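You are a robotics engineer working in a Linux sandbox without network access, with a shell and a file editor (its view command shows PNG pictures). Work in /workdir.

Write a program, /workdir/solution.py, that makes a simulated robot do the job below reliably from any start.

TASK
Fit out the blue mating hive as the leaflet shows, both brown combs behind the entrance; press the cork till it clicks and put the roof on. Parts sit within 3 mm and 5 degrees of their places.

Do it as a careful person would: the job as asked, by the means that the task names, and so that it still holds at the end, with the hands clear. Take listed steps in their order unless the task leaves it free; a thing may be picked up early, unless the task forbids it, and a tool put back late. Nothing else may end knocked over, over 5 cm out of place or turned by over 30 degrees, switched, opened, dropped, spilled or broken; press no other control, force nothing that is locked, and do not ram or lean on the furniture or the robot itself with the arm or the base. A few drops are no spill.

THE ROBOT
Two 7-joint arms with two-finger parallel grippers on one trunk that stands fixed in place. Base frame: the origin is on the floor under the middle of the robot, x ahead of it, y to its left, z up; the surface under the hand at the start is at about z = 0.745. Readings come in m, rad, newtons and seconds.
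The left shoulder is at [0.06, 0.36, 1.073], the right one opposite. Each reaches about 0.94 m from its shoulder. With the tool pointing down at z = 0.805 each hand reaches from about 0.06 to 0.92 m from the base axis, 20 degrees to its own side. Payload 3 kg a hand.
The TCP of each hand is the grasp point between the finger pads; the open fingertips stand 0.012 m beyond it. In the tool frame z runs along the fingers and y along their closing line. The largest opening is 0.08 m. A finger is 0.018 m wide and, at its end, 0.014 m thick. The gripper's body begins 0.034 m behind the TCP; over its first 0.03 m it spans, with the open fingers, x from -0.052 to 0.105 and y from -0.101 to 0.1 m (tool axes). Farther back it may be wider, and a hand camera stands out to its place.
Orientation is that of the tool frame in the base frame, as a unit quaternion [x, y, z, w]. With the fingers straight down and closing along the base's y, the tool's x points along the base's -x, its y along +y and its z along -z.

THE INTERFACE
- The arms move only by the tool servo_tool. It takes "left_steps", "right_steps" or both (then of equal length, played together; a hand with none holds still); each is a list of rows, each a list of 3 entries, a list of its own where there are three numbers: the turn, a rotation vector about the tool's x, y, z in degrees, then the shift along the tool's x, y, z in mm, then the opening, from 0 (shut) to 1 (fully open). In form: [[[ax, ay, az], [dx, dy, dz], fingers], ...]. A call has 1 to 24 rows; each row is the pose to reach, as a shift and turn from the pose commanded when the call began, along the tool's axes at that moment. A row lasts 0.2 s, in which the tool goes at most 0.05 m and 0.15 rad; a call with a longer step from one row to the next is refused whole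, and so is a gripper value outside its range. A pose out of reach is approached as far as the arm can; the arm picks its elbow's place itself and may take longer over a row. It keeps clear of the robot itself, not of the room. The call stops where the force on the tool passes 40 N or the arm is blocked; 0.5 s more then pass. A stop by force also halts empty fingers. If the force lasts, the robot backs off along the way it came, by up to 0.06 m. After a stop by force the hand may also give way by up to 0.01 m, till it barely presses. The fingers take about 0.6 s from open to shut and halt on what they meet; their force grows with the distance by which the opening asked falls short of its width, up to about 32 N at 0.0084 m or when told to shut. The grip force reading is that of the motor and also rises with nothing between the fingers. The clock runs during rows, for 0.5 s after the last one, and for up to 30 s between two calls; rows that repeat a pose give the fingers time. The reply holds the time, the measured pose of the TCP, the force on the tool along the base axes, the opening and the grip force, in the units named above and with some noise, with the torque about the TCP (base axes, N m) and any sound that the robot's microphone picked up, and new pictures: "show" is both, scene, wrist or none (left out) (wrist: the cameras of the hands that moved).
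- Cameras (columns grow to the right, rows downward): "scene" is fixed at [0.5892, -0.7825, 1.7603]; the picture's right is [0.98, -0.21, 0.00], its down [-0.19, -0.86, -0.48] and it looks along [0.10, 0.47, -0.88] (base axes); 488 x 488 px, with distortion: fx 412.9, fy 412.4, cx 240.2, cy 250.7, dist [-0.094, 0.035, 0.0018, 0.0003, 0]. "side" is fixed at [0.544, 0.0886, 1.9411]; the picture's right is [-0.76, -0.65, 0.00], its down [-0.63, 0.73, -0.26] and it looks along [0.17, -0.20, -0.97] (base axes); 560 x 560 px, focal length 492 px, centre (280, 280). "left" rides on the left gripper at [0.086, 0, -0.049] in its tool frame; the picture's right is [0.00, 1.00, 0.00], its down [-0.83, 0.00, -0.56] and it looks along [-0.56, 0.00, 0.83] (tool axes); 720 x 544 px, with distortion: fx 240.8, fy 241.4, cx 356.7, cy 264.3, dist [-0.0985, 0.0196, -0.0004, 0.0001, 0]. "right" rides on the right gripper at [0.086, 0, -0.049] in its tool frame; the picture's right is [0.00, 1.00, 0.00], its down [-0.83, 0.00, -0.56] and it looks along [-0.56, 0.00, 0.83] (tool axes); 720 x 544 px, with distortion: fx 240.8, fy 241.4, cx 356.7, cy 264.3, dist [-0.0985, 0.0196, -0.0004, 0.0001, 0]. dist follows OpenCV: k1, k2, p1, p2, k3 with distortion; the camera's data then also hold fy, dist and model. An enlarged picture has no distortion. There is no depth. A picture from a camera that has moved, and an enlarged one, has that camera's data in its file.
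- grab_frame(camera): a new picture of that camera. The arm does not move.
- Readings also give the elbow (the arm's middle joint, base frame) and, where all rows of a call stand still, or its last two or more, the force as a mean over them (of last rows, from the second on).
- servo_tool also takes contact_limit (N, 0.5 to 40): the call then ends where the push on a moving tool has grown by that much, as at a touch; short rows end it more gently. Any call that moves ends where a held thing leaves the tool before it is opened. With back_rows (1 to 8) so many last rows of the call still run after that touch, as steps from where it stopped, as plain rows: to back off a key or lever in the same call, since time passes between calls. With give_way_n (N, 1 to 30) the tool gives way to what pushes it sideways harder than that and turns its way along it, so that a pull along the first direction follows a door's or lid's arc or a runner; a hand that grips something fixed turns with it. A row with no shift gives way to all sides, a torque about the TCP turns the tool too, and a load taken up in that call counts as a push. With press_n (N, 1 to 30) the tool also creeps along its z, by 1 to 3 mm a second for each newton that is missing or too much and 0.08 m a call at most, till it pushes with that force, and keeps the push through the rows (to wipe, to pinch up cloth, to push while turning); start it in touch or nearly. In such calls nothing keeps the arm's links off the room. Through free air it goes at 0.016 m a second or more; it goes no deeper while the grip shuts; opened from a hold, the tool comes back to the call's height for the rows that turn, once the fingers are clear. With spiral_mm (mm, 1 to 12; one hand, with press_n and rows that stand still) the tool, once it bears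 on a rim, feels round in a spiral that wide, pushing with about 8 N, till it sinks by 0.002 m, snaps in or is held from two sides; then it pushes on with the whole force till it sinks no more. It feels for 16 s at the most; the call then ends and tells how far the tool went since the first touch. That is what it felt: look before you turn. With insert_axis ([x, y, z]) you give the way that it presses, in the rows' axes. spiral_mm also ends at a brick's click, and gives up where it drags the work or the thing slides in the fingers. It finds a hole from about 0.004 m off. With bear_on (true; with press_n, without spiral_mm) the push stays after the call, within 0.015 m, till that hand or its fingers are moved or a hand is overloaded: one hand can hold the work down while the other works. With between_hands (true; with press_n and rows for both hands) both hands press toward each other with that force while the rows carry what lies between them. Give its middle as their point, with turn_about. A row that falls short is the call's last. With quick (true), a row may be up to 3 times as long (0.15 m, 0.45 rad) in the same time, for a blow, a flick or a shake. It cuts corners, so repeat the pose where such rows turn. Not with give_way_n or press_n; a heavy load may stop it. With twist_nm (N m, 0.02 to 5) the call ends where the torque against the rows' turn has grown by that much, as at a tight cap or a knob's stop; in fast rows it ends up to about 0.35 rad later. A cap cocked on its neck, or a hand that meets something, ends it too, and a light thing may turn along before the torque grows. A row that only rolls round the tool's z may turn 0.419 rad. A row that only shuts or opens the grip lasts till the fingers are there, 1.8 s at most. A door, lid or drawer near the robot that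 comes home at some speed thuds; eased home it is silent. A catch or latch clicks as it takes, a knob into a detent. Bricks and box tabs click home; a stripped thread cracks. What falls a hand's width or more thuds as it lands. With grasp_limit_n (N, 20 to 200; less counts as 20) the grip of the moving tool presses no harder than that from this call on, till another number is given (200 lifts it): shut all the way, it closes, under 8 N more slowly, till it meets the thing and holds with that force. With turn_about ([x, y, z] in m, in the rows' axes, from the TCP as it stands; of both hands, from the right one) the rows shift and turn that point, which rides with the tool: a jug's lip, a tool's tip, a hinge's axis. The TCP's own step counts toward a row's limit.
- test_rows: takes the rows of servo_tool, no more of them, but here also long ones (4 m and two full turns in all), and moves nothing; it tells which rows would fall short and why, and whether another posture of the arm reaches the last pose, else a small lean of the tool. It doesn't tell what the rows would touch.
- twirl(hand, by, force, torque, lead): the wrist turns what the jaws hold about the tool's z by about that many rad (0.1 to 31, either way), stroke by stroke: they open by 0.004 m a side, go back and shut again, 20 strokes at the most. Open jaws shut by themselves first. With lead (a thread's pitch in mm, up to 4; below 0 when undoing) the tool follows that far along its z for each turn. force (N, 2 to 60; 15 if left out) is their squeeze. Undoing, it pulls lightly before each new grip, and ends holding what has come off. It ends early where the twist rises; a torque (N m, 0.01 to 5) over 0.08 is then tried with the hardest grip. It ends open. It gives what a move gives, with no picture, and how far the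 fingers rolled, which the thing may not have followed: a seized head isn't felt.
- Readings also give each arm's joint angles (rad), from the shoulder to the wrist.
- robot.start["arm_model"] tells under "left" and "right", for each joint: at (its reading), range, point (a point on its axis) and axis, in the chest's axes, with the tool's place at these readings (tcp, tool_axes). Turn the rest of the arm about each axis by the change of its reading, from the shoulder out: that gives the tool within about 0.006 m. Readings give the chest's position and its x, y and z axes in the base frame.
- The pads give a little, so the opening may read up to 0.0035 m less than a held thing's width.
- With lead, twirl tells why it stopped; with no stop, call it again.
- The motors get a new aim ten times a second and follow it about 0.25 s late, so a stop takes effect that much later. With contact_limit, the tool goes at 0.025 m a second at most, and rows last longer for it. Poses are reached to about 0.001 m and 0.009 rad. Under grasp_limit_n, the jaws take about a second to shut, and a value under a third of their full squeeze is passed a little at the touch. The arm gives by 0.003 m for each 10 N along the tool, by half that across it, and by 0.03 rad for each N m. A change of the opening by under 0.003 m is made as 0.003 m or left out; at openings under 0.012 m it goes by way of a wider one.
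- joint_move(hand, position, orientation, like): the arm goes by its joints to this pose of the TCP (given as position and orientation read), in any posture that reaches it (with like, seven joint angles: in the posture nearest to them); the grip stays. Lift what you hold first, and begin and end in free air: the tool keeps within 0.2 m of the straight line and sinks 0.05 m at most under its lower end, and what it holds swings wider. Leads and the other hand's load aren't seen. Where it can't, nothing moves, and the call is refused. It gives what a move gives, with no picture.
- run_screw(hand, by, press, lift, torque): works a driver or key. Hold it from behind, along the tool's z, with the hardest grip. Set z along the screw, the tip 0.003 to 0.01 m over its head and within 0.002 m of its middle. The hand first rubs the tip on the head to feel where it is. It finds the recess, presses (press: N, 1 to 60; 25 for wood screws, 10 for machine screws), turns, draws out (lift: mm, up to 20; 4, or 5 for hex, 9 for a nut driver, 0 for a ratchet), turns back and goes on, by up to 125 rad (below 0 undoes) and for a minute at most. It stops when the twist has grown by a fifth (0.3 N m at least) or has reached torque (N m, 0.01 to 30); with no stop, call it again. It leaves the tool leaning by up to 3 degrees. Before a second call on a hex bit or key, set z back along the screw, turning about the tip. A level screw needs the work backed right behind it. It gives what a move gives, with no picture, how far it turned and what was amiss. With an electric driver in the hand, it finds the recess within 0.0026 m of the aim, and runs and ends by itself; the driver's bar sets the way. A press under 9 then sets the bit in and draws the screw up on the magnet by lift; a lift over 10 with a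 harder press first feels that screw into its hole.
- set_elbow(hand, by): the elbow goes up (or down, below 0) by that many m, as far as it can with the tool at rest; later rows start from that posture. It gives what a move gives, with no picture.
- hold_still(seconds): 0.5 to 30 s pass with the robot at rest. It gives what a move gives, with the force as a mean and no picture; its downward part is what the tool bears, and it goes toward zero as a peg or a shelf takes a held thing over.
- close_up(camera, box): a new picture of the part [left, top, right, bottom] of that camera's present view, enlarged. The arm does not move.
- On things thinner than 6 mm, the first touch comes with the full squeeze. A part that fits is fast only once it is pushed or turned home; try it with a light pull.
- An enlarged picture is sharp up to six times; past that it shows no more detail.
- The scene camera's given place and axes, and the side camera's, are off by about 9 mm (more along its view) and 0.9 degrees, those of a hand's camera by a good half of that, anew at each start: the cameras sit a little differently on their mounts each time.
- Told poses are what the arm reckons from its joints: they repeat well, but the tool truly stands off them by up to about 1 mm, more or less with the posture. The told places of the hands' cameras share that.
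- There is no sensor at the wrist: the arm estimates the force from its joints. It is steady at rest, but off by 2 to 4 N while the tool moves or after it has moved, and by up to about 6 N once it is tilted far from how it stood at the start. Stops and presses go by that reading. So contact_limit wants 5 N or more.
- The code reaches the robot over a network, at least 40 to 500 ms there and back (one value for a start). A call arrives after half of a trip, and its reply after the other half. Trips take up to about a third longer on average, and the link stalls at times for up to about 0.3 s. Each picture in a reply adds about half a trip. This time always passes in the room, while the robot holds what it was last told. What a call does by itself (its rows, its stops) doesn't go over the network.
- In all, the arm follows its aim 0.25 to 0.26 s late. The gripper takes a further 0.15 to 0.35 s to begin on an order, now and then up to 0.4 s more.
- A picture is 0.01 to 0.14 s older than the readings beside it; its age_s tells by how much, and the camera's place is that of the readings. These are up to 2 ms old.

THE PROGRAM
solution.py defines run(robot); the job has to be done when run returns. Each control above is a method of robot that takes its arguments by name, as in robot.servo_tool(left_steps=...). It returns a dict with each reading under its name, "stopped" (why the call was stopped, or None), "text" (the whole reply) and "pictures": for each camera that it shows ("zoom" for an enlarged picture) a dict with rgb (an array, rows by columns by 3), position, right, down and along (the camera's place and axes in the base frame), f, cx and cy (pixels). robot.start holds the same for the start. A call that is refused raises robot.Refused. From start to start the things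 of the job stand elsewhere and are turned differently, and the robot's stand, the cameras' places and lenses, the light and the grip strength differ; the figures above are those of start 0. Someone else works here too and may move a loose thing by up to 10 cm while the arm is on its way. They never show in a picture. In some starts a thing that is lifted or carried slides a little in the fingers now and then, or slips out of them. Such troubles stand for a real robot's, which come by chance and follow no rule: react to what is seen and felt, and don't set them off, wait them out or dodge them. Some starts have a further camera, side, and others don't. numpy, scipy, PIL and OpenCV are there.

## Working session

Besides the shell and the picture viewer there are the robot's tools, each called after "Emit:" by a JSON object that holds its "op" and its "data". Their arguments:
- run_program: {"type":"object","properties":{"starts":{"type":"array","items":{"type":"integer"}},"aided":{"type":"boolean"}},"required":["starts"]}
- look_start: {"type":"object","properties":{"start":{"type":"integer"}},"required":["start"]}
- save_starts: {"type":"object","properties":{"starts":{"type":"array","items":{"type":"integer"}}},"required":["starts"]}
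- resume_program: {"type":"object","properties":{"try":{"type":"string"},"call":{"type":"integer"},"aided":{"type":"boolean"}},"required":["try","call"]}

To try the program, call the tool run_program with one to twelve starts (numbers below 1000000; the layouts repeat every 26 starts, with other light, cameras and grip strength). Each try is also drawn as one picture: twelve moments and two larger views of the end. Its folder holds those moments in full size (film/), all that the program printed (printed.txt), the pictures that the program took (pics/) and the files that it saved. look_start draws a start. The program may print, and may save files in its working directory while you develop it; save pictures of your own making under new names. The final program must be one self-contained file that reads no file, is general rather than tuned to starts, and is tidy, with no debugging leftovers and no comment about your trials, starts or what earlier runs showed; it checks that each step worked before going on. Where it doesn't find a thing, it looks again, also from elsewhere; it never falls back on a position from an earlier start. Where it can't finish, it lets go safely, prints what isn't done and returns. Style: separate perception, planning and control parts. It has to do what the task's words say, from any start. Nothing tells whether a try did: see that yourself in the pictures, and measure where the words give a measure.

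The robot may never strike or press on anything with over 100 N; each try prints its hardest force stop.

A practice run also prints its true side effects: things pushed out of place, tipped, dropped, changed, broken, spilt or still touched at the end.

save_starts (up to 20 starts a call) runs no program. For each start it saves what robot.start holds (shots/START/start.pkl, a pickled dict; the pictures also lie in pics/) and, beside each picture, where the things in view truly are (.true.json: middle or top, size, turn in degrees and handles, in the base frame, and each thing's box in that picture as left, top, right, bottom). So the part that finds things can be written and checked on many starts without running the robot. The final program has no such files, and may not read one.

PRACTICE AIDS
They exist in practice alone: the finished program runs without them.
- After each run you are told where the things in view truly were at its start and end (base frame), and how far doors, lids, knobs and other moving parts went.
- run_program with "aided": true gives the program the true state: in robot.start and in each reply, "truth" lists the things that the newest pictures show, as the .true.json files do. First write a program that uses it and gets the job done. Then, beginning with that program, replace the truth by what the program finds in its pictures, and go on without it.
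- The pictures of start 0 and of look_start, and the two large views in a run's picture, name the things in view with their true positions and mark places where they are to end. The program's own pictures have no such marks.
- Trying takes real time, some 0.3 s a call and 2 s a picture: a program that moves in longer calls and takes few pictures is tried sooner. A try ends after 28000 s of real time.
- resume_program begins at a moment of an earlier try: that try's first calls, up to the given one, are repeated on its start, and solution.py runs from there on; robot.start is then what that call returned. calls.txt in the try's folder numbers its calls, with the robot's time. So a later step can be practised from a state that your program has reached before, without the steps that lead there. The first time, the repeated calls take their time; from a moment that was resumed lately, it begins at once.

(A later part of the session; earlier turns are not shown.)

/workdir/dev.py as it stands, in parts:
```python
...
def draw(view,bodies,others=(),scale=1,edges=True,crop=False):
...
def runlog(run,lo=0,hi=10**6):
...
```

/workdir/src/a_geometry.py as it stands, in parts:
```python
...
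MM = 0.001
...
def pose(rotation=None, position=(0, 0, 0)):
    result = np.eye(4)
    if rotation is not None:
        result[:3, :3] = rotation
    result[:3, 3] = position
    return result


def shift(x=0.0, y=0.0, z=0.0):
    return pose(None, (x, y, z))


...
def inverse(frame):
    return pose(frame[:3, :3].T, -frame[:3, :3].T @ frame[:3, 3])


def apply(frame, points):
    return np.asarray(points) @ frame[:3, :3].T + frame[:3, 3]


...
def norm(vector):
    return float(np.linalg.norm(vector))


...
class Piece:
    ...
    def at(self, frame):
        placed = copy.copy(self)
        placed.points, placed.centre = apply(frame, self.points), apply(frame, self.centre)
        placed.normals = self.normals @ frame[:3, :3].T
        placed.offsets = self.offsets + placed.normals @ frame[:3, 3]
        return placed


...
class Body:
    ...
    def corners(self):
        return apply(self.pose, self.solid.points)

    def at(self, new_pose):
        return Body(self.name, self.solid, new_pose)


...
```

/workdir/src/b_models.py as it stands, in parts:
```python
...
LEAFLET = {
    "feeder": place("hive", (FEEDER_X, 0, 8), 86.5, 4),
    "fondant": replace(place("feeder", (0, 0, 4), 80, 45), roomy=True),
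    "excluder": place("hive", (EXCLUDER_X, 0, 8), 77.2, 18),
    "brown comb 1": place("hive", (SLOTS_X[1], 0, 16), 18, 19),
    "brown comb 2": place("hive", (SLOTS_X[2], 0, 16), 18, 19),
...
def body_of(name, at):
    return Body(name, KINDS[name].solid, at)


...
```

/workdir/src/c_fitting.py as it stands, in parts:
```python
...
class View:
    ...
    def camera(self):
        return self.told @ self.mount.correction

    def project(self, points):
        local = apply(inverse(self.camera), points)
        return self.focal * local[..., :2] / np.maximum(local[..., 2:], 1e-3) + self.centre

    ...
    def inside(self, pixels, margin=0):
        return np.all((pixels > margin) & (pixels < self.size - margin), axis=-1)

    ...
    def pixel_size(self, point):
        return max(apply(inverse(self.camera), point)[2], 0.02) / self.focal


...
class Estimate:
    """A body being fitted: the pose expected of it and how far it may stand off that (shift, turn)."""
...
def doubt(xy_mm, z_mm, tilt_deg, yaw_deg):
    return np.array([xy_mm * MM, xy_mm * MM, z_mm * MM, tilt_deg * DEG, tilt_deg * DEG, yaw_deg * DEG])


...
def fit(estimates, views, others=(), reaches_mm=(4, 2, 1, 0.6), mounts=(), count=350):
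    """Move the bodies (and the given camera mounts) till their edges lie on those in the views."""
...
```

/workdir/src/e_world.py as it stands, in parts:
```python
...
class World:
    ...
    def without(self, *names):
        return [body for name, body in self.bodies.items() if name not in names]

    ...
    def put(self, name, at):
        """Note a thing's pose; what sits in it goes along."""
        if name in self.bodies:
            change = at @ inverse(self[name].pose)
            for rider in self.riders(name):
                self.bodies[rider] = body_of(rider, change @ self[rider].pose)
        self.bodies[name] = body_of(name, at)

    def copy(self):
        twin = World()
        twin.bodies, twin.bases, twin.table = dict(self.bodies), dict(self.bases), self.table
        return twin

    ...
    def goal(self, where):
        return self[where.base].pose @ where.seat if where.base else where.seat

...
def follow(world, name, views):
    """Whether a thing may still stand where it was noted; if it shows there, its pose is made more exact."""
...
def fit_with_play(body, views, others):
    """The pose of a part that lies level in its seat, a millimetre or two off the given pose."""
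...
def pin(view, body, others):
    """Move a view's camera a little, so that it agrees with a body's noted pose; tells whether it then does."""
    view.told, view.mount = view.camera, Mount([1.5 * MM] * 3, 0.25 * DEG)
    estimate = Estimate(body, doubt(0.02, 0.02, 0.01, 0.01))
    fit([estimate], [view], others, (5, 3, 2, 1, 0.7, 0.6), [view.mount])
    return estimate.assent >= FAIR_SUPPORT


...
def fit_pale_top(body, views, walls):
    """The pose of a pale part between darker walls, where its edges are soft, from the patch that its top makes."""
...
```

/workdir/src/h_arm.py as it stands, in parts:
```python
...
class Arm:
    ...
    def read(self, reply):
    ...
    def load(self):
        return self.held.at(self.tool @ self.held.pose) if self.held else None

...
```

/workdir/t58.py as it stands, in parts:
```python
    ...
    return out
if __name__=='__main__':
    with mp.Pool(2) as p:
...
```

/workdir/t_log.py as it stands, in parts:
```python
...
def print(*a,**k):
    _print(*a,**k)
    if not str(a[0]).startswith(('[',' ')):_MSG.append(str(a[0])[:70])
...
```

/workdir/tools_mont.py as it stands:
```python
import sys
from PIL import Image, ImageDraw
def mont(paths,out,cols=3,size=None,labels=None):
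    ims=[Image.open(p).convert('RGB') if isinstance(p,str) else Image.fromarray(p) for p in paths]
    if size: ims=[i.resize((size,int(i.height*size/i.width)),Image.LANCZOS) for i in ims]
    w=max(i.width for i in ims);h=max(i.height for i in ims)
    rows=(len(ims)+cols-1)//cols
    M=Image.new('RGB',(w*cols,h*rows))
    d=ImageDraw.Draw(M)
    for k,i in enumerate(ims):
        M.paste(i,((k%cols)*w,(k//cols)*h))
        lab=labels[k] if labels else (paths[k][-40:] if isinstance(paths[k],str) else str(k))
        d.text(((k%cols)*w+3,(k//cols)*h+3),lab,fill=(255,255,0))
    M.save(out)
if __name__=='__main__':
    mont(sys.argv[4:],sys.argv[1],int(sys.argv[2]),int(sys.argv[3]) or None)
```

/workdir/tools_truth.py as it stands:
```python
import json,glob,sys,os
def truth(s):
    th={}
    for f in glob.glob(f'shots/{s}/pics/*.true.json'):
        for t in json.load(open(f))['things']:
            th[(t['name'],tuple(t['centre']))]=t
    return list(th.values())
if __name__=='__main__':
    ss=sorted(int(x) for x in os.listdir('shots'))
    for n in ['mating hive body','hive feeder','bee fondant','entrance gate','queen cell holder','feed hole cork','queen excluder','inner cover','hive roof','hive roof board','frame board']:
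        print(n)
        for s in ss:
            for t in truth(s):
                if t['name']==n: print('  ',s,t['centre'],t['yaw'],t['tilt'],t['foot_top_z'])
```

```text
                                                                                                                                                                                                                                                                                                                                                                                                                                                                                                                                                                                                                                                                                                                                                                                                                                                                                                                                                                                                                                                                                                                                                                                                                                                                                                                                                                                                                                                                                                                                                                                                                                                                                                                                                                                                                                                                                                                                                                                                                                                                                                                                                                                                                                                                                                                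                                                                                                                                           gate: the gate has shifted in the fingers|gate: the right hand touched something on its way down|The hive is fitted out.
[463 2446s] end

start 84: the program ran to its end; ended at 899 s after 389 calls; force stops 0; side effects: none; picture: runs/043_start84/film.png
truly, at the start (base frame, m): mating hive body middle [0.753, -0.089, 0.795], turned -15.0 degrees; yellow foundation frame middle [0.845, -0.426, 0.804], turned -90.0 degrees; brown comb frame middle [0.845, -0.555, 0.804], turned -90.0 degrees; brown comb frame middle [0.845, -0.383, 0.804], turned -90.0 degrees; yellow foundation frame middle [0.845, -0.469, 0.804], turned -90.0 degrees; yellow foundation frame middle [0.845, -0.512, 0.804], turned -90.0 degrees; queen excluder middle [0.845, -0.33, 0.799], turned -90.0 degrees; hive feeder middle [0.672, -0.552, 0.799], turned -80.0 degrees; bee fondant middle [0.708, -0.465, 0.79], turned -90.0 degrees; entrance gate middle [0.632, -0.335, 0.758], turned -146.0 degrees; inner cover middle [0.703, 0.193, 0.767], turned -119.0 degrees; queen cell holder middle [0.76, -0.55, 0.78], turned 173.0 degrees; hive roof middle [0.925, 0.249, 0.788], turned -94.0 degrees; feed hole cork middle [0.735, -0.335, 0.794], turned -90.0 degrees; hive roof board middle [0.855, 0.253, 0.751], turned -94.0 degrees
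truly, at the end (base frame, m): mating hive body middle [0.754, -0.089, 0.795], turned -15.0 degrees; yellow foundation frame middle [0.757, -0.078, 0.799], turned -16.0 degrees; brown comb frame middle [0.696, -0.061, 0.799], turned 165.0 degrees; brown comb frame middle [0.727, -0.069, 0.799], turned -15.0 degrees; yellow foundation frame middle [0.789, -0.086, 0.799], turned -15.0 degrees; yellow foundation frame middle [0.665, -0.052, 0.799], turned -16.0 degrees; queen excluder middle [0.806, -0.09, 0.795], turned -15.0 degrees; hive feeder middle [0.839, -0.099, 0.795], turned -15.0 degrees; bee fondant middle [0.838, -0.099, 0.79], turned -14.0 degrees; entrance gate middle [0.693, -0.134, 0.779], turned -15.0 degrees; inner cover middle [0.757, -0.077, 0.849], turned -15.0 degrees; queen cell holder middle [0.712, -0.065, 0.838], turned -127.0 degrees; hive roof middle [0.757, -0.077, 0.862], turned -15.0 degrees; feed hole cork middle [0.839, -0.098, 0.847], turned -110.0 degrees; frame board middle [0.78, -0.446, 0.79], turned -90.0 degrees
                                                                                                                                                                                                                                                                                                                                                                                                                                                                                                                                                                                                                                                                                                                                                                                                                                                                                                                                                                                                                                                                                                                                                                                                                                                                                                                                                                                  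                                                                                                                                                                                                                                                                                                                                                                                                                                                                                                                                                                                                                                                                                                                                                                                                                                                                                                                                                                                                                                                                                                                                                                          The hive is fitted out.
[389 2037s] end

start 85: the program ran to its end; ended at 972 s after 373 calls; force stops 0; side effects: none; picture: runs/043_start85/film.png
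truly, at the start (base frame, m): mating hive body middle [0.801, -0.195, 0.795], turned 21.0 degrees; yellow foundation frame middle [0.838, -0.483, 0.804], turned -87.0 degrees; brown comb frame middle [0.845, -0.612, 0.804], turned -87.0 degrees; brown comb frame middle [0.836, -0.44, 0.804], turned -87.0 degrees; yellow foundation frame middle [0.841, -0.526, 0.804], turned -87.0 degrees; yellow foundation frame middle [0.843, -0.569, 0.804], turned -87.0 degrees; queen excluder middle [0.833, -0.387, 0.799], turned -87.0 degrees; hive feeder middle [0.716, -0.637, 0.799], turned 98.0 degrees; bee fondant middle [0.704, -0.53, 0.79], turned -87.0 degrees; entrance gate middle [0.653, -0.429, 0.782], turned -87.0 degrees; inner cover middle [0.703, 0.061, 0.765], turned 67.0 degrees; queen cell holder middle [0.757, -0.492, 0.766], turned -161.0 degrees; hive roof middle [0.932, 0.149, 0.788], turned -77.0 degrees; feed hole cork middle [0.724, -0.398, 0.794], turned -87.0 degrees
truly, at the end (base frame, m): mating hive body middle [0.749, -0.222, 0.795], turned -24.0 degrees; yellow foundation frame middle [0.667, -0.171, 0.799], turned -24.0 degrees; brown comb frame middle [0.725, -0.198, 0.799], turned -24.0 degrees; brown comb frame middle [0.696, -0.185, 0.799], turned -24.0 degrees; yellow foundation frame middle [0.755, -0.211, 0.799], turned -24.0 degrees; yellow foundation frame middle [0.785, -0.223, 0.799], turned -24.0 degrees; queen excluder middle [0.802, -0.231, 0.795], turned -24.0 degrees; hive feeder middle [0.833, -0.244, 0.795], turned 157.0 degrees; bee fondant middle [0.834, -0.243, 0.79], turned -23.0 degrees; entrance gate middle [0.683, -0.257, 0.779], turned -24.0 degrees; inner cover middle [0.753, -0.21, 0.849], turned -24.0 degrees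; queen cell holder middle [0.711, -0.19, 0.838], turned -16.0 degrees; hive roof middle [0.754, -0.21, 0.862], turned -24.0 degrees; feed hole cork middle [0.83, -0.245, 0.847], turned -89.0 degrees; frame board middle [0.774, -0.506, 0.79], turned -87.0 degrees
                                                                                                                                                                                                                                                                                                                                                                                                                                                                                                                                                                                                                                                                                                                                                                                                                                                                                                                                                                                                                                                                                                                                                                                                                                                                                                                                                                                                                                                                                                                                                                                                                                                                                                                                                                                                                                                                                                                                                                                                                                                                                                                                                                                                                        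                                                                                                                                                                                                                                                                                                                                    The hive is fitted out.
[373 2195s] end
```

```bash
cd /workdir; ls runs/043_start74 | grep -v '^o[0-9]' | head -20; ls *.py | tr '\n' ' '; grep -l "at the end" -r runs/043_start74 --include=*.txt --include=*.json | head
```

```text
calls.txt
film
film.png
joints.pkl
log.pkl
pics
printed.txt
snaps.pkl
solution.py
base.py build.py dev.py ed.py f2.py f3.py f4.py f5.py f6.py f7.py f_hive.py mk.py mkres.py s1.py s2.py s3.py s4.py s5.py solution.py t1.py t10.py t11.py t12.py t13.py t14.py t15.py t16.py t17.py t18.py t19.py t2.py t20.py t21.py t22.py t23.py t24.py t25.py t26.py t27.py t28.py t29.py t3.py t30.py t31.py t32.py t33.py t34.py t35.py t36.py t37.py t38.py t39.py t4.py t40.py t41.py t42.py t43.py t44.py t45.py t46.py t47.py t48.py t49.py t5.py t50.py t51.py t52.py t53.py t54.py t55.py t56.py t57.py t58.py t59.py t6.py t60.py t61.py t62.py t63.py t64.py t7.py t8.py t9.py t_all.py t_drop.py t_flat.py t_log.py t_nudge.py t_only.py t_res.py t_survey.py t_sv2.py tools_ba.py tools_mont.py tools_rect.py tools_truth.py 
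```

```bash
cd /workdir && for s in 74 75 76 77 78 79 80 81 82 83 84 85; do echo "== $s $(grep -h 'press ->' runs/043_start$s/printed.txt | cut -d']' -f2- | tr '\n' ' ') $(grep -ciE 'thud' runs/043_start$s/printed.txt) thuds"; grep -vE '^\[|^ *$|^ {20}' runs/043_start$s/printed.txt | cut -c1-170; done
```

```text
== 74  press -> [False, True]  0 thuds
fondant: the right arm did not get there: stopped in row 9 (right hand): the held thing left the tool; the commanded pose is now the measured one
cell holder: the cell holder is not where it was
The hive is fitted out.
== 75  press -> [False, True]  0 thuds
The hive is fitted out.
== 76  press -> [False, True]  0 thuds
The hive is fitted out.
== 77  press -> [False, True]  0 thuds
The hive is fitted out.
== 78  press -> [True, False]  0 thuds
The hive is fitted out.
== 79  press -> [False, True]  0 thuds
The hive is fitted out.
== 80  press -> [False, True]  0 thuds
cell holder: the right hand touched something on its way down
The hive is fitted out.
== 81  press -> [False, True]  0 thuds
The hive is fitted out.
== 82  press -> [False, True]  0 thuds
yellow frame 1: the right arm did not get there: stopped in row 8 (right hand): the held thing left the tool; the commanded pose is now the measured one
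The hive is fitted out.
== 83  press -> [False, True]  0 thuds
gate: the gate has shifted in the fingers
gate: the right hand touched something on its way down
The hive is fitted out.
== 84  press -> [False, True]  0 thuds
The hive is fitted out.
== 85  press -> [False, True]  0 thuds
The hive is fitted out.
```

```bash
cd /workdir && cat > chk.py <<'E'
"""python3 chk.py FILE: each line = start, then x y z yaw of hive, Y,B,B,Y,Y, excluder, feeder, fondant, gate, cover, holder, roof, cork"""
import sys,numpy as np
N='Y B B Y Y excluder feeder fondant gate cover holder roof cork'.split()
G={'Y':[(-95,0,799),(1,0,799),(33,0,799)],'B':[(-63,0,799),(-31,0,799)],'excluder':[(52,0,795)],'feeder':[(85,0,795)],'fondant':[(85,0,790)],
   'gate':[(-47,-70.5,779)],'cover':[(0,0,849)],'holder':[(-47,0,838)],'roof':[(0,0,862)],'cork':[(85,0,847)]}
for l in open(sys.argv[1]):
    s,*v=l.split();v=np.array(v,float).reshape(-1,4);h=v[0];a=np.radians(h[3]);R=np.array([[np.cos(a),-np.sin(a)],[np.sin(a),np.cos(a)]])
    rows=[];used=[]
    for n,p in zip(N,v[1:]):
        q=np.r_[(p[:2]-h[:2])@R+(0,-12.5),p[2]];g=min(G[n],key=lambda g:np.linalg.norm(q-g));used.append((n,g))
        per=360 if n in('gate','cover') else 180;dy=0 if n in('holder','cork') else (p[3]-h[3]+per/2)%per-per/2
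        rows.append((np.linalg.norm(q-g),n,(q-g).round(1),dy))
    rows.sort(key=lambda r:-r[0])
    print(s,'slots ok' if len(set(used))==13 else 'SLOT CLASH','| worst',', '.join(f'{r[1]} {r[0]:.1f} {r[2].tolist()}' for r in rows[:2]),'| worst turn',max(abs(r[3]) for r in rows))
E
cat > e043.txt <<'E'
74 693 -106 795 -86 706 -106 799 -86 704 -74 799 -86 700 -42 799 -85 708 -138 799 -86 698 -10 799 -86 709 -156 795 -86 713 -190 795 -85 712 -189 790 -85 631 -64 779 -85 706 -106 849 -85 702 -58 838 89 706 -105 862 -85 712 -190 847 -69
75 694 -49 795 165 783 -85 799 -15 721 -67 799 -15 751 -77 799 -15 690 -61 799 -15 659 -53 799 -15 641 -47 795 -15 610 -38 795 -15 611 -37 790 -15 754 -4 779 165 691 -61 849 165 735 -74 838 -77 691 -60 862 -15 609 -40 847 -62
76 710 -79 795 133 766 -157 799 -47 743 -135 799 -47 723 -110 799 -47 679 -64 799 -47 700 -87 799 -47 666 -49 795 -47 643 -28 795 133 644 -26 790 -48 785 -73 779 133 700 -89 849 133 732 -124 837 -70 701 -89 862 133 642 -27 847 -55
77 663 -180 795 -88 677 -212 799 -89 675 -148 799 -89 674 -116 799 -88 672 -85 799 -89 676 -180 799 -88 677 -231 795 -88 678 -263 795 91 678 -263 790 -87 603 -135 779 -88 675 -181 849 -88 674 -133 838 -79 676 -179 862 -88 678 -265 847 -93
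78 718 -42 795 116 748 -132 799 -65 734 -104 799 -64 721 -74 799 -65 706 -46 799 -64 693 -17 799 -64 683 -1 795 -64 669 28 795 -65 672 30 790 -67 791 -59 779 116 707 -48 849 115 726 -91 838 -49 706 -47 862 -65 671 28 847 -59
79 699 -235 795 -14 702 -224 799 -14 673 -214 799 -14 640 -208 799 -14 733 -231 799 -14 610 -200 799 -14 752 -235 795 -14 782 -244 795 166 783 -245 790 -16 639 -280 779 -14 702 -223 849 -15 657 -212 838 64 702 -222 862 -14 784 -245 847 -77
80 704 -160 795 -7 612 -138 799 -7 675 -144 799 -7 644 -140 799 -7 707 -149 799 -7 739 -153 799 -7 758 -153 795 -7 791 -159 795 -7 790 -160 790 -8 651 -213 779 -7 706 -149 849 -7 660 -143 838 -51 705 -148 862 173 789 -159 847 -60
81 733 -140 795 -48 764 -156 799 -48 700 -85 799 -48 721 -109 799 -47 679 -61 799 -48 742 -132 799 -48 777 -169 795 -47 800 -195 795 -47 801 -195 790 -47 658 -146 779 -48 742 -133 849 -48 711 -99 838 -168 742 -132 862 -47 799 -196 847 -63
82 627 -213 795 78 614 -208 799 -102 609 -241 799 -102 603 -272 799 -102 622 -178 799 -102 596 -303 799 -102 625 -160 795 -102 632 -127 795 -102 632 -126 790 -100 675 -271 779 78 615 -211 849 78 605 -258 837 -64 615 -209 862 -102 632 -129 847 -72
83 657 -124 795 72 655 -88 799 -108 625 -180 799 -108 637 -150 799 -107 616 -210 799 -108 645 -119 799 -107 660 -70 795 -108 672 -39 795 -108 672 -40 790 72 699 -186 779 72 644 -121 849 72 630 -166 838 -71 645 -122 862 -108 670 -40 847 -55
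84 754 -89 795 -15 757 -78 799 -16 696 -61 799 165 727 -69 799 -15 789 -86 799 -15 665 -52 799 -16 806 -90 795 -15 839 -99 795 -15 838 -99 790 -14 693 -134 779 -15 757 -77 849 -15 712 -65 838 -127 757 -77 862 -15 839 -98 847 -110
85 749 -222 795 -24 667 -171 799 -24 725 -198 799 -24 696 -185 799 -24 755 -211 799 -24 785 -223 799 -24 802 -231 795 -24 833 -244 795 157 834 -243 790 -23 683 -257 779 -24 753 -210 849 -24 711 -190 838 -16 754 -210 862 -24 830 -245 847 -89
E
python3 chk.py e043.txt; for s in 74 75 76 77 78 79 80 81 82 83 84 85; do echo "$s $(grep -h 'SEAT fondant' runs/043_start$s/printed.txt | cut -d']' -f2-4 | tr '\n' '|')"; done
```

```text
74 slots ok | worst feeder 1.6 [0.2, 1.6, 0.0], gate 1.2 [0.8, -0.9, 0.0] | worst turn 1.0
75 slots ok | worst fondant 3.1 [-1.7, -2.6, 0.0], B 2.1 [0.3, -2.1, 0.0] | worst turn 0.0
76 slots ok | worst feeder 2.6 [-2.0, 1.7, 0.0], holder 2.5 [-0.9, 2.1, -1.0] | worst turn 1.0
77 slots ok | worst feeder 1.6 [-1.5, -0.4, 0.0], fondant 1.6 [-1.5, -0.4, 0.0] | worst turn 1.0
78 slots ok | worst fondant 2.7 [-0.1, -2.7, 0.0], holder 1.9 [-0.5, 1.8, 0.0] | worst turn 3.0
79 slots ok | worst feeder 2.6 [-2.3, -1.2, 0.0], fondant 2.2 [-1.1, -1.9, 0.0] | worst turn 2.0
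80 slots ok | worst Y 2.1 [1.0, -1.9, 0.0], fondant 2.1 [0.4, -2.0, 0.0] | worst turn 1.0
81 slots ok | worst holder 2.3 [1.8, -1.4, 0.0], gate 2.2 [1.3, -1.8, 0.0] | worst turn 1.0
82 slots ok | worst holder 1.9 [-1.6, -0.3, -1.0], cork 1.8 [-1.8, 0.1, 0.0] | worst turn 2.0
83 slots ok | worst roof 1.9 [-1.8, -0.5, 0.0], cork 1.5 [-1.1, 1.1, 0.0] | worst turn 1.0
84 slots ok | worst excluder 1.5 [-1.5, -0.0, 0.0], Y 1.5 [-0.9, -1.1, 0.0] | worst turn 1.0
85 slots ok | worst fondant 3.1 [1.2, 2.9, 0.0], cork 1.7 [-1.6, -0.6, 0.0] | worst turn 1.0
74  SEAT fondant 0.77/507 off 3.2mm 0.3deg [-1.4 -2.8 -0. ] [-0.  -0.   0.3] | SEAT fondant 0.87/484 off 1.4mm 0.2deg [1.4 0.2 0. ] [0.  0.  0.2] |
75  SEAT fondant 0.78/506 off 4.7mm 0.2deg [-2.9 -3.7 -0. ] [0.  0.  0.2] | SEAT fondant 0.90/482 off 1.6mm 0.0deg [ 1.2  1.1 -0. ] [ 0.  0. -0.] |
76  SEAT fondant 0.87/499 off 3.2mm 1.0deg [-1.6  2.7 -0. ] [ 0. -0. -1.] | SEAT fondant 0.84/469 off 2.6mm 0.9deg [ 1.   2.4 -0. ] [ 0.  -0.  -0.9] | SEAT fondant 0.86/474 off 0.9mm 1.0deg [ 0.   0.9 -0. ] [ 0.  0. -1.] |
77  SEAT fondant 0.82/515 off 0.2mm 1.1deg [-0.2  0.   0. ] [0.  0.  1.1] |
78  SEAT fondant 0.88/504 off 1.2mm 1.5deg [ 1.2 -0.3 -0. ] [-0.  -0.  -1.5] |
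79  SEAT fondant 0.83/509 off 2.3mm 1.3deg [-2.3  0.6 -0. ] [-0.  -0.  -1.3] | SEAT fondant 0.89/471 off 1.2mm 1.4deg [-1.2  0.1  0. ] [-0.  -0.  -1.4] |
80  SEAT fondant 0.89/488 off 0.7mm 0.8deg [-0.1 -0.7  0. ] [-0.  -0.  -0.8] |
81  SEAT fondant 0.88/506 off 1.6mm 0.5deg [1.  1.2 0. ] [-0.  -0.   0.5] |
82  SEAT fondant 0.84/512 off 2.6mm 1.0deg [ 2.6  0.2 -0. ] [-0. -0.  1.] | SEAT fondant 0.89/477 off 1.6mm 1.2deg [-1.6 -0.1  0. ] [0.  0.  1.2] |
83  SEAT fondant 0.80/499 off 4.7mm 0.2deg [2.1 4.2 0. ] [-0.  -0.   0.2] | SEAT fondant 0.89/452 off 0.3mm 0.0deg [ 0.1  0.3 -0. ] [-0.  0.  0.] |
84  SEAT fondant 0.85/473 off 3.8mm 0.8deg [-0.1  3.8 -0. ] [-0.   0.   0.8] | SEAT fondant 0.84/329 off 0.3mm 1.1deg [-0.3  0.1 -0. ] [-0.  -0.   1.1] |
85  SEAT fondant 0.78/504 off 4.1mm 0.0deg [3.1 2.6 0. ] [ 0.  0. -0.] | SEAT fondant 0.85/400 off 1.2mm 0.1deg [-0.7 -1.   0. ] [0.  0.  0.1] |
```

View /workdir/runs/043_start78/film.png

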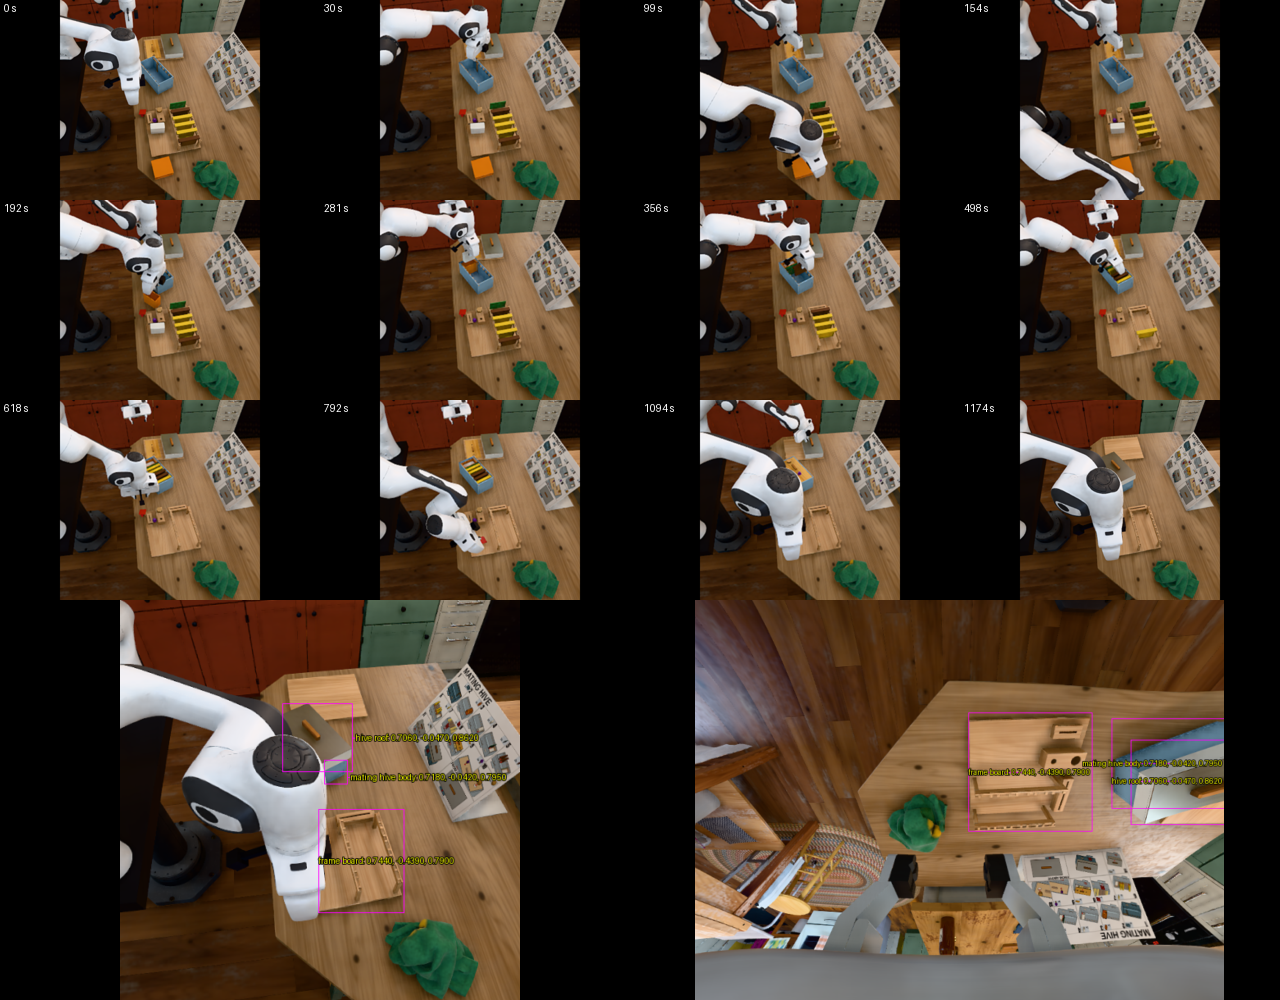

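```bash
cd /workdir && cat > t65.py <<'E'
from dev import *
import re,multiprocessing as mp
TR={}
for l in open('e043.txt'):
    s,*v=l.split();TR[s]=np.array(v,float).reshape(-1,4)
def job(s):
    run=f'043_start{s}';S=pickle.load(open(f'runs/{run}/snaps.pkl','rb'));lo=S['excluder']['n'];hi=S['gate']['n']
    V,ms=runlog(run,lo-1,hi);out=[];rows=[]
    for n,v in V.items():
        w=v.world.copy()
        if not {'fondant','feeder'}<=w.bodies.keys(): continue
        px=v.project(w['feeder'].corners[w['feeder'].corners[:,2]>0.83])
        if not v.inside(px,3).all() or v.pixel_size(w['fondant'].middle)>0.5*MM: continue
        if not pin(v,w['hive'],w.without('hive')): continue
        H=w['hive'].pose
        f=fit_with_play(body_of('feeder',w.goal(LEAFLET['feeder'])),[v],w.without('feeder'));w.put('feeder',f.body.pose)
        seat=w.goal(LEAFLET['fondant']);e=fit_pale_top(body_of('fondant',seat),[v],w.without('fondant'))
        loc=lambda b:(apply(inverse(H),b.middle)[:2]/MM-(85,0))
        eye=(apply(inverse(H),v.camera[:3,3])/MM-(85,0,78)).round()
        if e.support>0.5 and f.support>0.3:
            rows.append(np.r_[loc(f.body),loc(e.body)]);out.append(f'   {n} eye {eye} feeder {loc(f.body).round(1)} {f.support:.2f} fondant {loc(e.body).round(1)} {e.support:.2f}')
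    t=TR[s];a=np.radians(t[0,3]);R=np.array([[np.cos(a),-np.sin(a)],[np.sin(a),np.cos(a)]]);q=lambda k:((t[k,:2]-t[0,:2])@R+(-85,-12.5)).round(1)
    B={k:body_of(k,T) for k,T in S['excluder']['poses'].items()};n_=lambda k:(apply(inverse(B['hive'].pose),B[k].middle)[:2]/MM-(85,0)).round(1)
    m=np.median(rows,0).round(1) if rows else None
    return '\n'.join([f'{s} true feeder {q(7)} fondant {q(8)} | noted {n_("feeder")} {n_("fondant")} | median of {len(rows)} {m}']+(out if s in sys.argv[1:] else []))
if __name__=='__main__':
    with mp.Pool(2) as p:
        for o in p.imap(job,sorted(TR)): print(o,flush=True)
E
export OMP_NUM_THREADS=1 OPENBLAS_NUM_THREADS=1; python3 t65.py 75 78 85; sed -n '/def feeder_solid/,/^$/p;/def hive_solid/,/^$/p' src/b_models.py
```

```text
74 true feeder [0.2 1.6] fondant [-0.9  0.7] | noted [0.4 0.6] [-1.   0.4] | median of 3 [ 0.6  0.5 -0.3  0.8]
75 true feeder [-1.  -1.4] fondant [-1.7 -2.6] | noted [-1.7 -0.9] [-2.9 -2. ] | median of 4 [-1.6 -1.3 -2.1 -2.6]
   95 eye [ 81. -22. 119.] feeder [-1.7 -0.9] 0.57 fondant [-2.9 -2.1] 0.90
   116 eye [-32.  84. 150.] feeder [-1.6 -1.3] 0.40 fondant [-2.  -2.7] 0.89
   205 eye [-52.  85.  86.] feeder [-1.5 -1.3] 0.66 fondant [-2.2 -3.3] 0.89
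   211 eye [-52.  87. 151.] feeder [-1.6 -1.3] 0.42 fondant [-1.9 -2.6] 0.84
76 true feeder [-2.   1.7] fondant [-1.2 -0.4] | noted [-1.8  1. ] [-1.8  0.1] | median of 4 [-1.7  1.  -1.  -0.2]
77 true feeder [-1.5 -0.4] fondant [-1.5 -0.4] | noted [-1.3  0.3] [-1.1  0.3] | median of 4 [-1.2  0.1 -0.7  0.2]
78 true feeder [-0.6  0.9] fondant [-0.1 -2.7] | noted [-1.  -1.8] [ 0.2 -2.1] | median of 3 [-0.9  0.9  0.3 -2.1]
   92 eye [  5.  91. 159.] feeder [-1.   0.9] 0.48 fondant [ 0.2 -2.1] 0.88
   111 eye [-30.  88. 150.] feeder [-0.9  0.9] 0.34 fondant [ 0.3 -2.1] 0.88
   209 eye [-48. 108. 126.] feeder [-0.9  1. ] 0.58 fondant [ 0.6 -2.6] 0.83
79 true feeder [-2.3 -1.2] fondant [-1.1 -1.9] | noted [-1.6 -1. ] [-0.3 -1.1] | median of 3 [-1.6 -0.9 -0.6 -1. ]
80 true feeder [ 1.2 -0.9] fondant [ 0.4 -2. ] | noted [ 0.3 -0.2] [ 0.2 -0.9] | median of 2 [ 0.3 -0.2  0.3 -0.9]
81 true feeder [0.7 0.5] fondant [1.4 1.2] | noted [ 0.1 -0.1] [1.1 1.1] | median of 3 [ 0.3 -0.   1.2  1.2]
82 true feeder [0.2 0.5] fondant [1.1 0.7] | noted [-0.4  0.7] [1.2 0.8] | median of 4 [-0.5  0.5  0.9 -0.1]
83 true feeder [ 0.5 -0.5] fondant [-0.5 -0.8] | noted [-0.1 -1.4] [-0.2 -1.7] | median of 4 [-0.2 -1.6 -0.3 -2.2]
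84 true feeder [-0.3 -0.2] fondant [-1.3 -0.4] | noted [-0.2  0.4] [0.  0.3] | median of 4 [-0.2  0.6 -0.5  0.6]
85 true feeder [0.7 1.6] fondant [1.2 2.9] | noted [0.7 1.3] [1.4 2.3] | median of 3 [0.7 1.4 1.1 2.5]
   82 eye [-91. -31.  95.] feeder [0.7 1.3] 0.48 fondant [1.4 2.4] 0.86
   101 eye [ -33. -109.  129.] feeder [0.7 1.5] 0.40 fondant [1.1 2.5] 0.85
   198 eye [ -53. -109.  128.] feeder [0.7 1.4] 0.49 fondant [1.  2.6] 0.84
def hive_solid():
    pieces = [box((-119, 119), (-59.7, 59.7), (0, 8), "blue"),
              box((ENTRANCE_X - 40, ENTRANCE_X + 40), (-85, -59.7), (1.5, 7.7), "blue")]
    gaps = [(x - 9.7, x + 9.7) for x in SLOTS_X] + [(EXCLUDER_X - 2.7, EXCLUDER_X + 2.7)]
    ends = [-111.5, *itertools.chain(*gaps), 111.5]
    for side in (-1, 1):
        pieces += [box((-119, 119), (side * 48, side * 59.7), (0, 81.7), "blue"),
                   box((-119, 119), (side * 55, side * 59.7), (0, 100), "blue"),
                   box((side * 111.5, side * 119), (-59.7, 59.7), (0, 94.5), "blue"),
                   box((side * 114.4, side * 119), (-59.7, 59.7), (0, 100), "blue"),
                   box((ENTRANCE_X + side * 21, ENTRANCE_X + side * 25.8), (-68, -59.7), (7.7, 39.2), "steel"),
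                   box((ENTRANCE_X + side * 15, ENTRANCE_X + side * 21), (-68, -64.7), (7.7, 39.2), "steel")]
        pieces += [box((EXCLUDER_X + way * 2.7, EXCLUDER_X + way * 6.3), (side * 42, side * 48), (8, 85.2), "wood")
                   for way in (-1, 1)]
        for start, end in zip(ends[::2], ends[1::2]):
            tops = (start + 2 * (start > ends[0]), end - 2 * (end < ends[-1]))
            profile = [*itertools.product((start, end), (81.7, 90.4)), *((x, 94.5) for x in tops)]
            pieces.append(prism(profile, (side * 48, side * 55), "wood"))
    return Solid(pieces)

def feeder_solid():
    pieces = [box((-22, 22), (-43.6, 43.6), (0, 4), "orange")]
    for side in (-1, 1):
        pieces += [box((side * 22, side * 25), (-46.4, 46.4), (0, 83.6), "orange"),
                   box((-22, 22), (side * 43.6, side * 46.4), (0, 83.6), "orange")]
    return Solid(pieces)
```

```bash
cd /workdir && cat > t66.py <<'E'
from dev import *
import re
for d in sorted(glob.glob('runs/043*')+glob.glob('runs/040*')):
    run=os.path.basename(d);txt=open(d+'/printed.txt').read()
    st=[(int(m[1]),np.array(m[2].split(),float)) for m in re.finditer(r'\[(\d+) \d+s\] stroke fondant \[(.*?)\]',txt)]
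    if not st: continue
    seats=[int(m[1]) for m in re.finditer(r'\[(\d+) \d+s\] SEAT fondant',txt)]
    V,ms=runlog(run,st[0][0],st[-1][0]+40)
    def state(n):
        w=V[min(k for k in V if k>n)].world;H=w['hive'].pose
        return H,[(apply(inverse(H),w[k].middle)[:2]/MM-(85,0)).round(1) for k in('feeder','fondant')]
    for n,way in st:
        H,a=state(n);_,b=state(min(s for s in seats if s>n))
        print(run,'before feeder',a[0],'fondant',a[1],'way',(way@H[:3,:3])[:2].round(1),'fondant moved',(b[1]-a[1]).round(1),'feeder moved',(b[0]-a[0]).round(1))
E
python3 t66.py; cat > t67.py <<'E'
from dev import *
V,ms=runlog('043_start78',80,93);v=V[92];w=v.world;H=w['hive'].pose
loc=lambda b:(apply(inverse(H),b.middle)[:2]/MM-(85,0)).round(1)
print([(n,loc(V[n].world['feeder'])) for n in V]);follow(w,'hive',[v]);H=w['hive'].pose;fs=[]
for x,y in ((0,0),(2,0),(-2,0),(0,2),(0,-2)):
    e=Estimate(w['feeder'].at(w['feeder'].pose@shift(x*MM,y*MM)),doubt(1.5,.05,.05,1.5));fit([e],[v],w.without('feeder'),(2,1.5,1,.6,.5));print(x,y,loc(e.body),f'{e.found_worth:.0f}/{e.expected_worth:.0f} bare {e.bare_worth:.0f}')
    f=f'/tmp/d{x}{y}.png';Image.fromarray(draw(v,[e.body],w.without('feeder'),scale=2,crop=True)).save(f);fs.append(f)
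os.system('python3 tools_mont.py /tmp/m.jpg 5 320 '+' '.join(fs))
E
python3 t67.py
```

```text
040_start62 before feeder [ 0.2 -1.3] fondant [-0.9 -4.7] way [1.1 3.4] fondant moved [-0.1  2.3] feeder moved [-0.1  0.2]
040_start63 before feeder [-0.5  0.8] fondant [1.7 4.5] way [-2.2 -3.7] fondant moved [-2.  -3.4] feeder moved [-0.1 -0.3]
040_start64 before feeder [-1.4  1.7] fondant [-4.8  5.3] way [ 3.4 -3.6] fondant moved [ 2.7 -3.4] feeder moved [-0.3 -0.2]
040_start67 before feeder [-0.8 -0.4] fondant [-2.9 -1.6] way [2.  1.2] fondant moved [1.6 0. ] feeder moved [0.3 0. ]
040_start70 before feeder [-0.7 -0.4] fondant [-3.9  1.7] way [ 3.2 -2.1] fondant moved [ 2.3 -1.7] feeder moved [ 0.3 -0.2]
040_start73 before feeder [0.7 0.7] fondant [-0.5  2.6] way [ 1.2 -1.8] fondant moved [ 1.2 -1.5] feeder moved [ 0.3 -0.1]
043_start74 before feeder [0.5 0.8] fondant [-0.8 -2. ] way [1.4 2.9] fondant moved [-0.2  2.4] feeder moved [-0.1 -0.2]
043_start75 before feeder [-0.8 -1.6] fondant [-3.7 -5.4] way [2.9 3.7] fondant moved [0.8 3.4] feeder moved [-0.9  0.7]
043_start76 before feeder [-1.7 -1.8] fondant [-3.3  0.9] way [ 1.6 -2.7] fondant moved [ 0.5 -2.2] feeder moved [-0.1  2.9]
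043_start76 before feeder [-1.8  1.1] fondant [-2.8 -1.3] way [1.  2.4] fondant moved [1.  1.4] feeder moved [ 0.  -0.1]
043_start79 before feeder [-1.7 -1.2] fondant [ 0.6 -1.8] way [-2.3  0.6] fondant moved [-0.9  0.7] feeder moved [0.1 0.2]
043_start82 before feeder [-0.7  0.1] fondant [1.9 0.3] way [-2.6 -0.2] fondant moved [-0.7  0.5] feeder moved [0.3 0.6]
043_start83 before feeder [-0.4 -1.3] fondant [-2.5 -5.6] way [2.1 4.2] fondant moved [2.3 3.9] feeder moved [ 0.3 -0.1]
043_start84 before feeder [-0.5  0.5] fondant [-0.4 -3.3] way [-0.1  3.8] fondant moved [0.4 3.6] feeder moved [ 0.3 -0.1]
043_start85 before feeder [0.4 1.5] fondant [3.5 4.1] way [-3.1 -2.6] fondant moved [-2.1 -1.8] feeder moved [ 0.3 -0.2]
[(80, array([-0.4,  0. ])), (86, array([-0.4,  0. ])), (87, array([-0.5, -0.4])), (92, array([-0.5, -0.4]))]
0 0 [-1.  -1.8] 110/207 bare 165
2 0 [-1.6 -1.8] 79/206 bare 109
-2 0 [ 1.4 -1.8] 100/224 bare 168
0 2 [-1.  -1.8] 105/201 bare 160
0 -2 [-1.  1.] 106/212 bare 208
```

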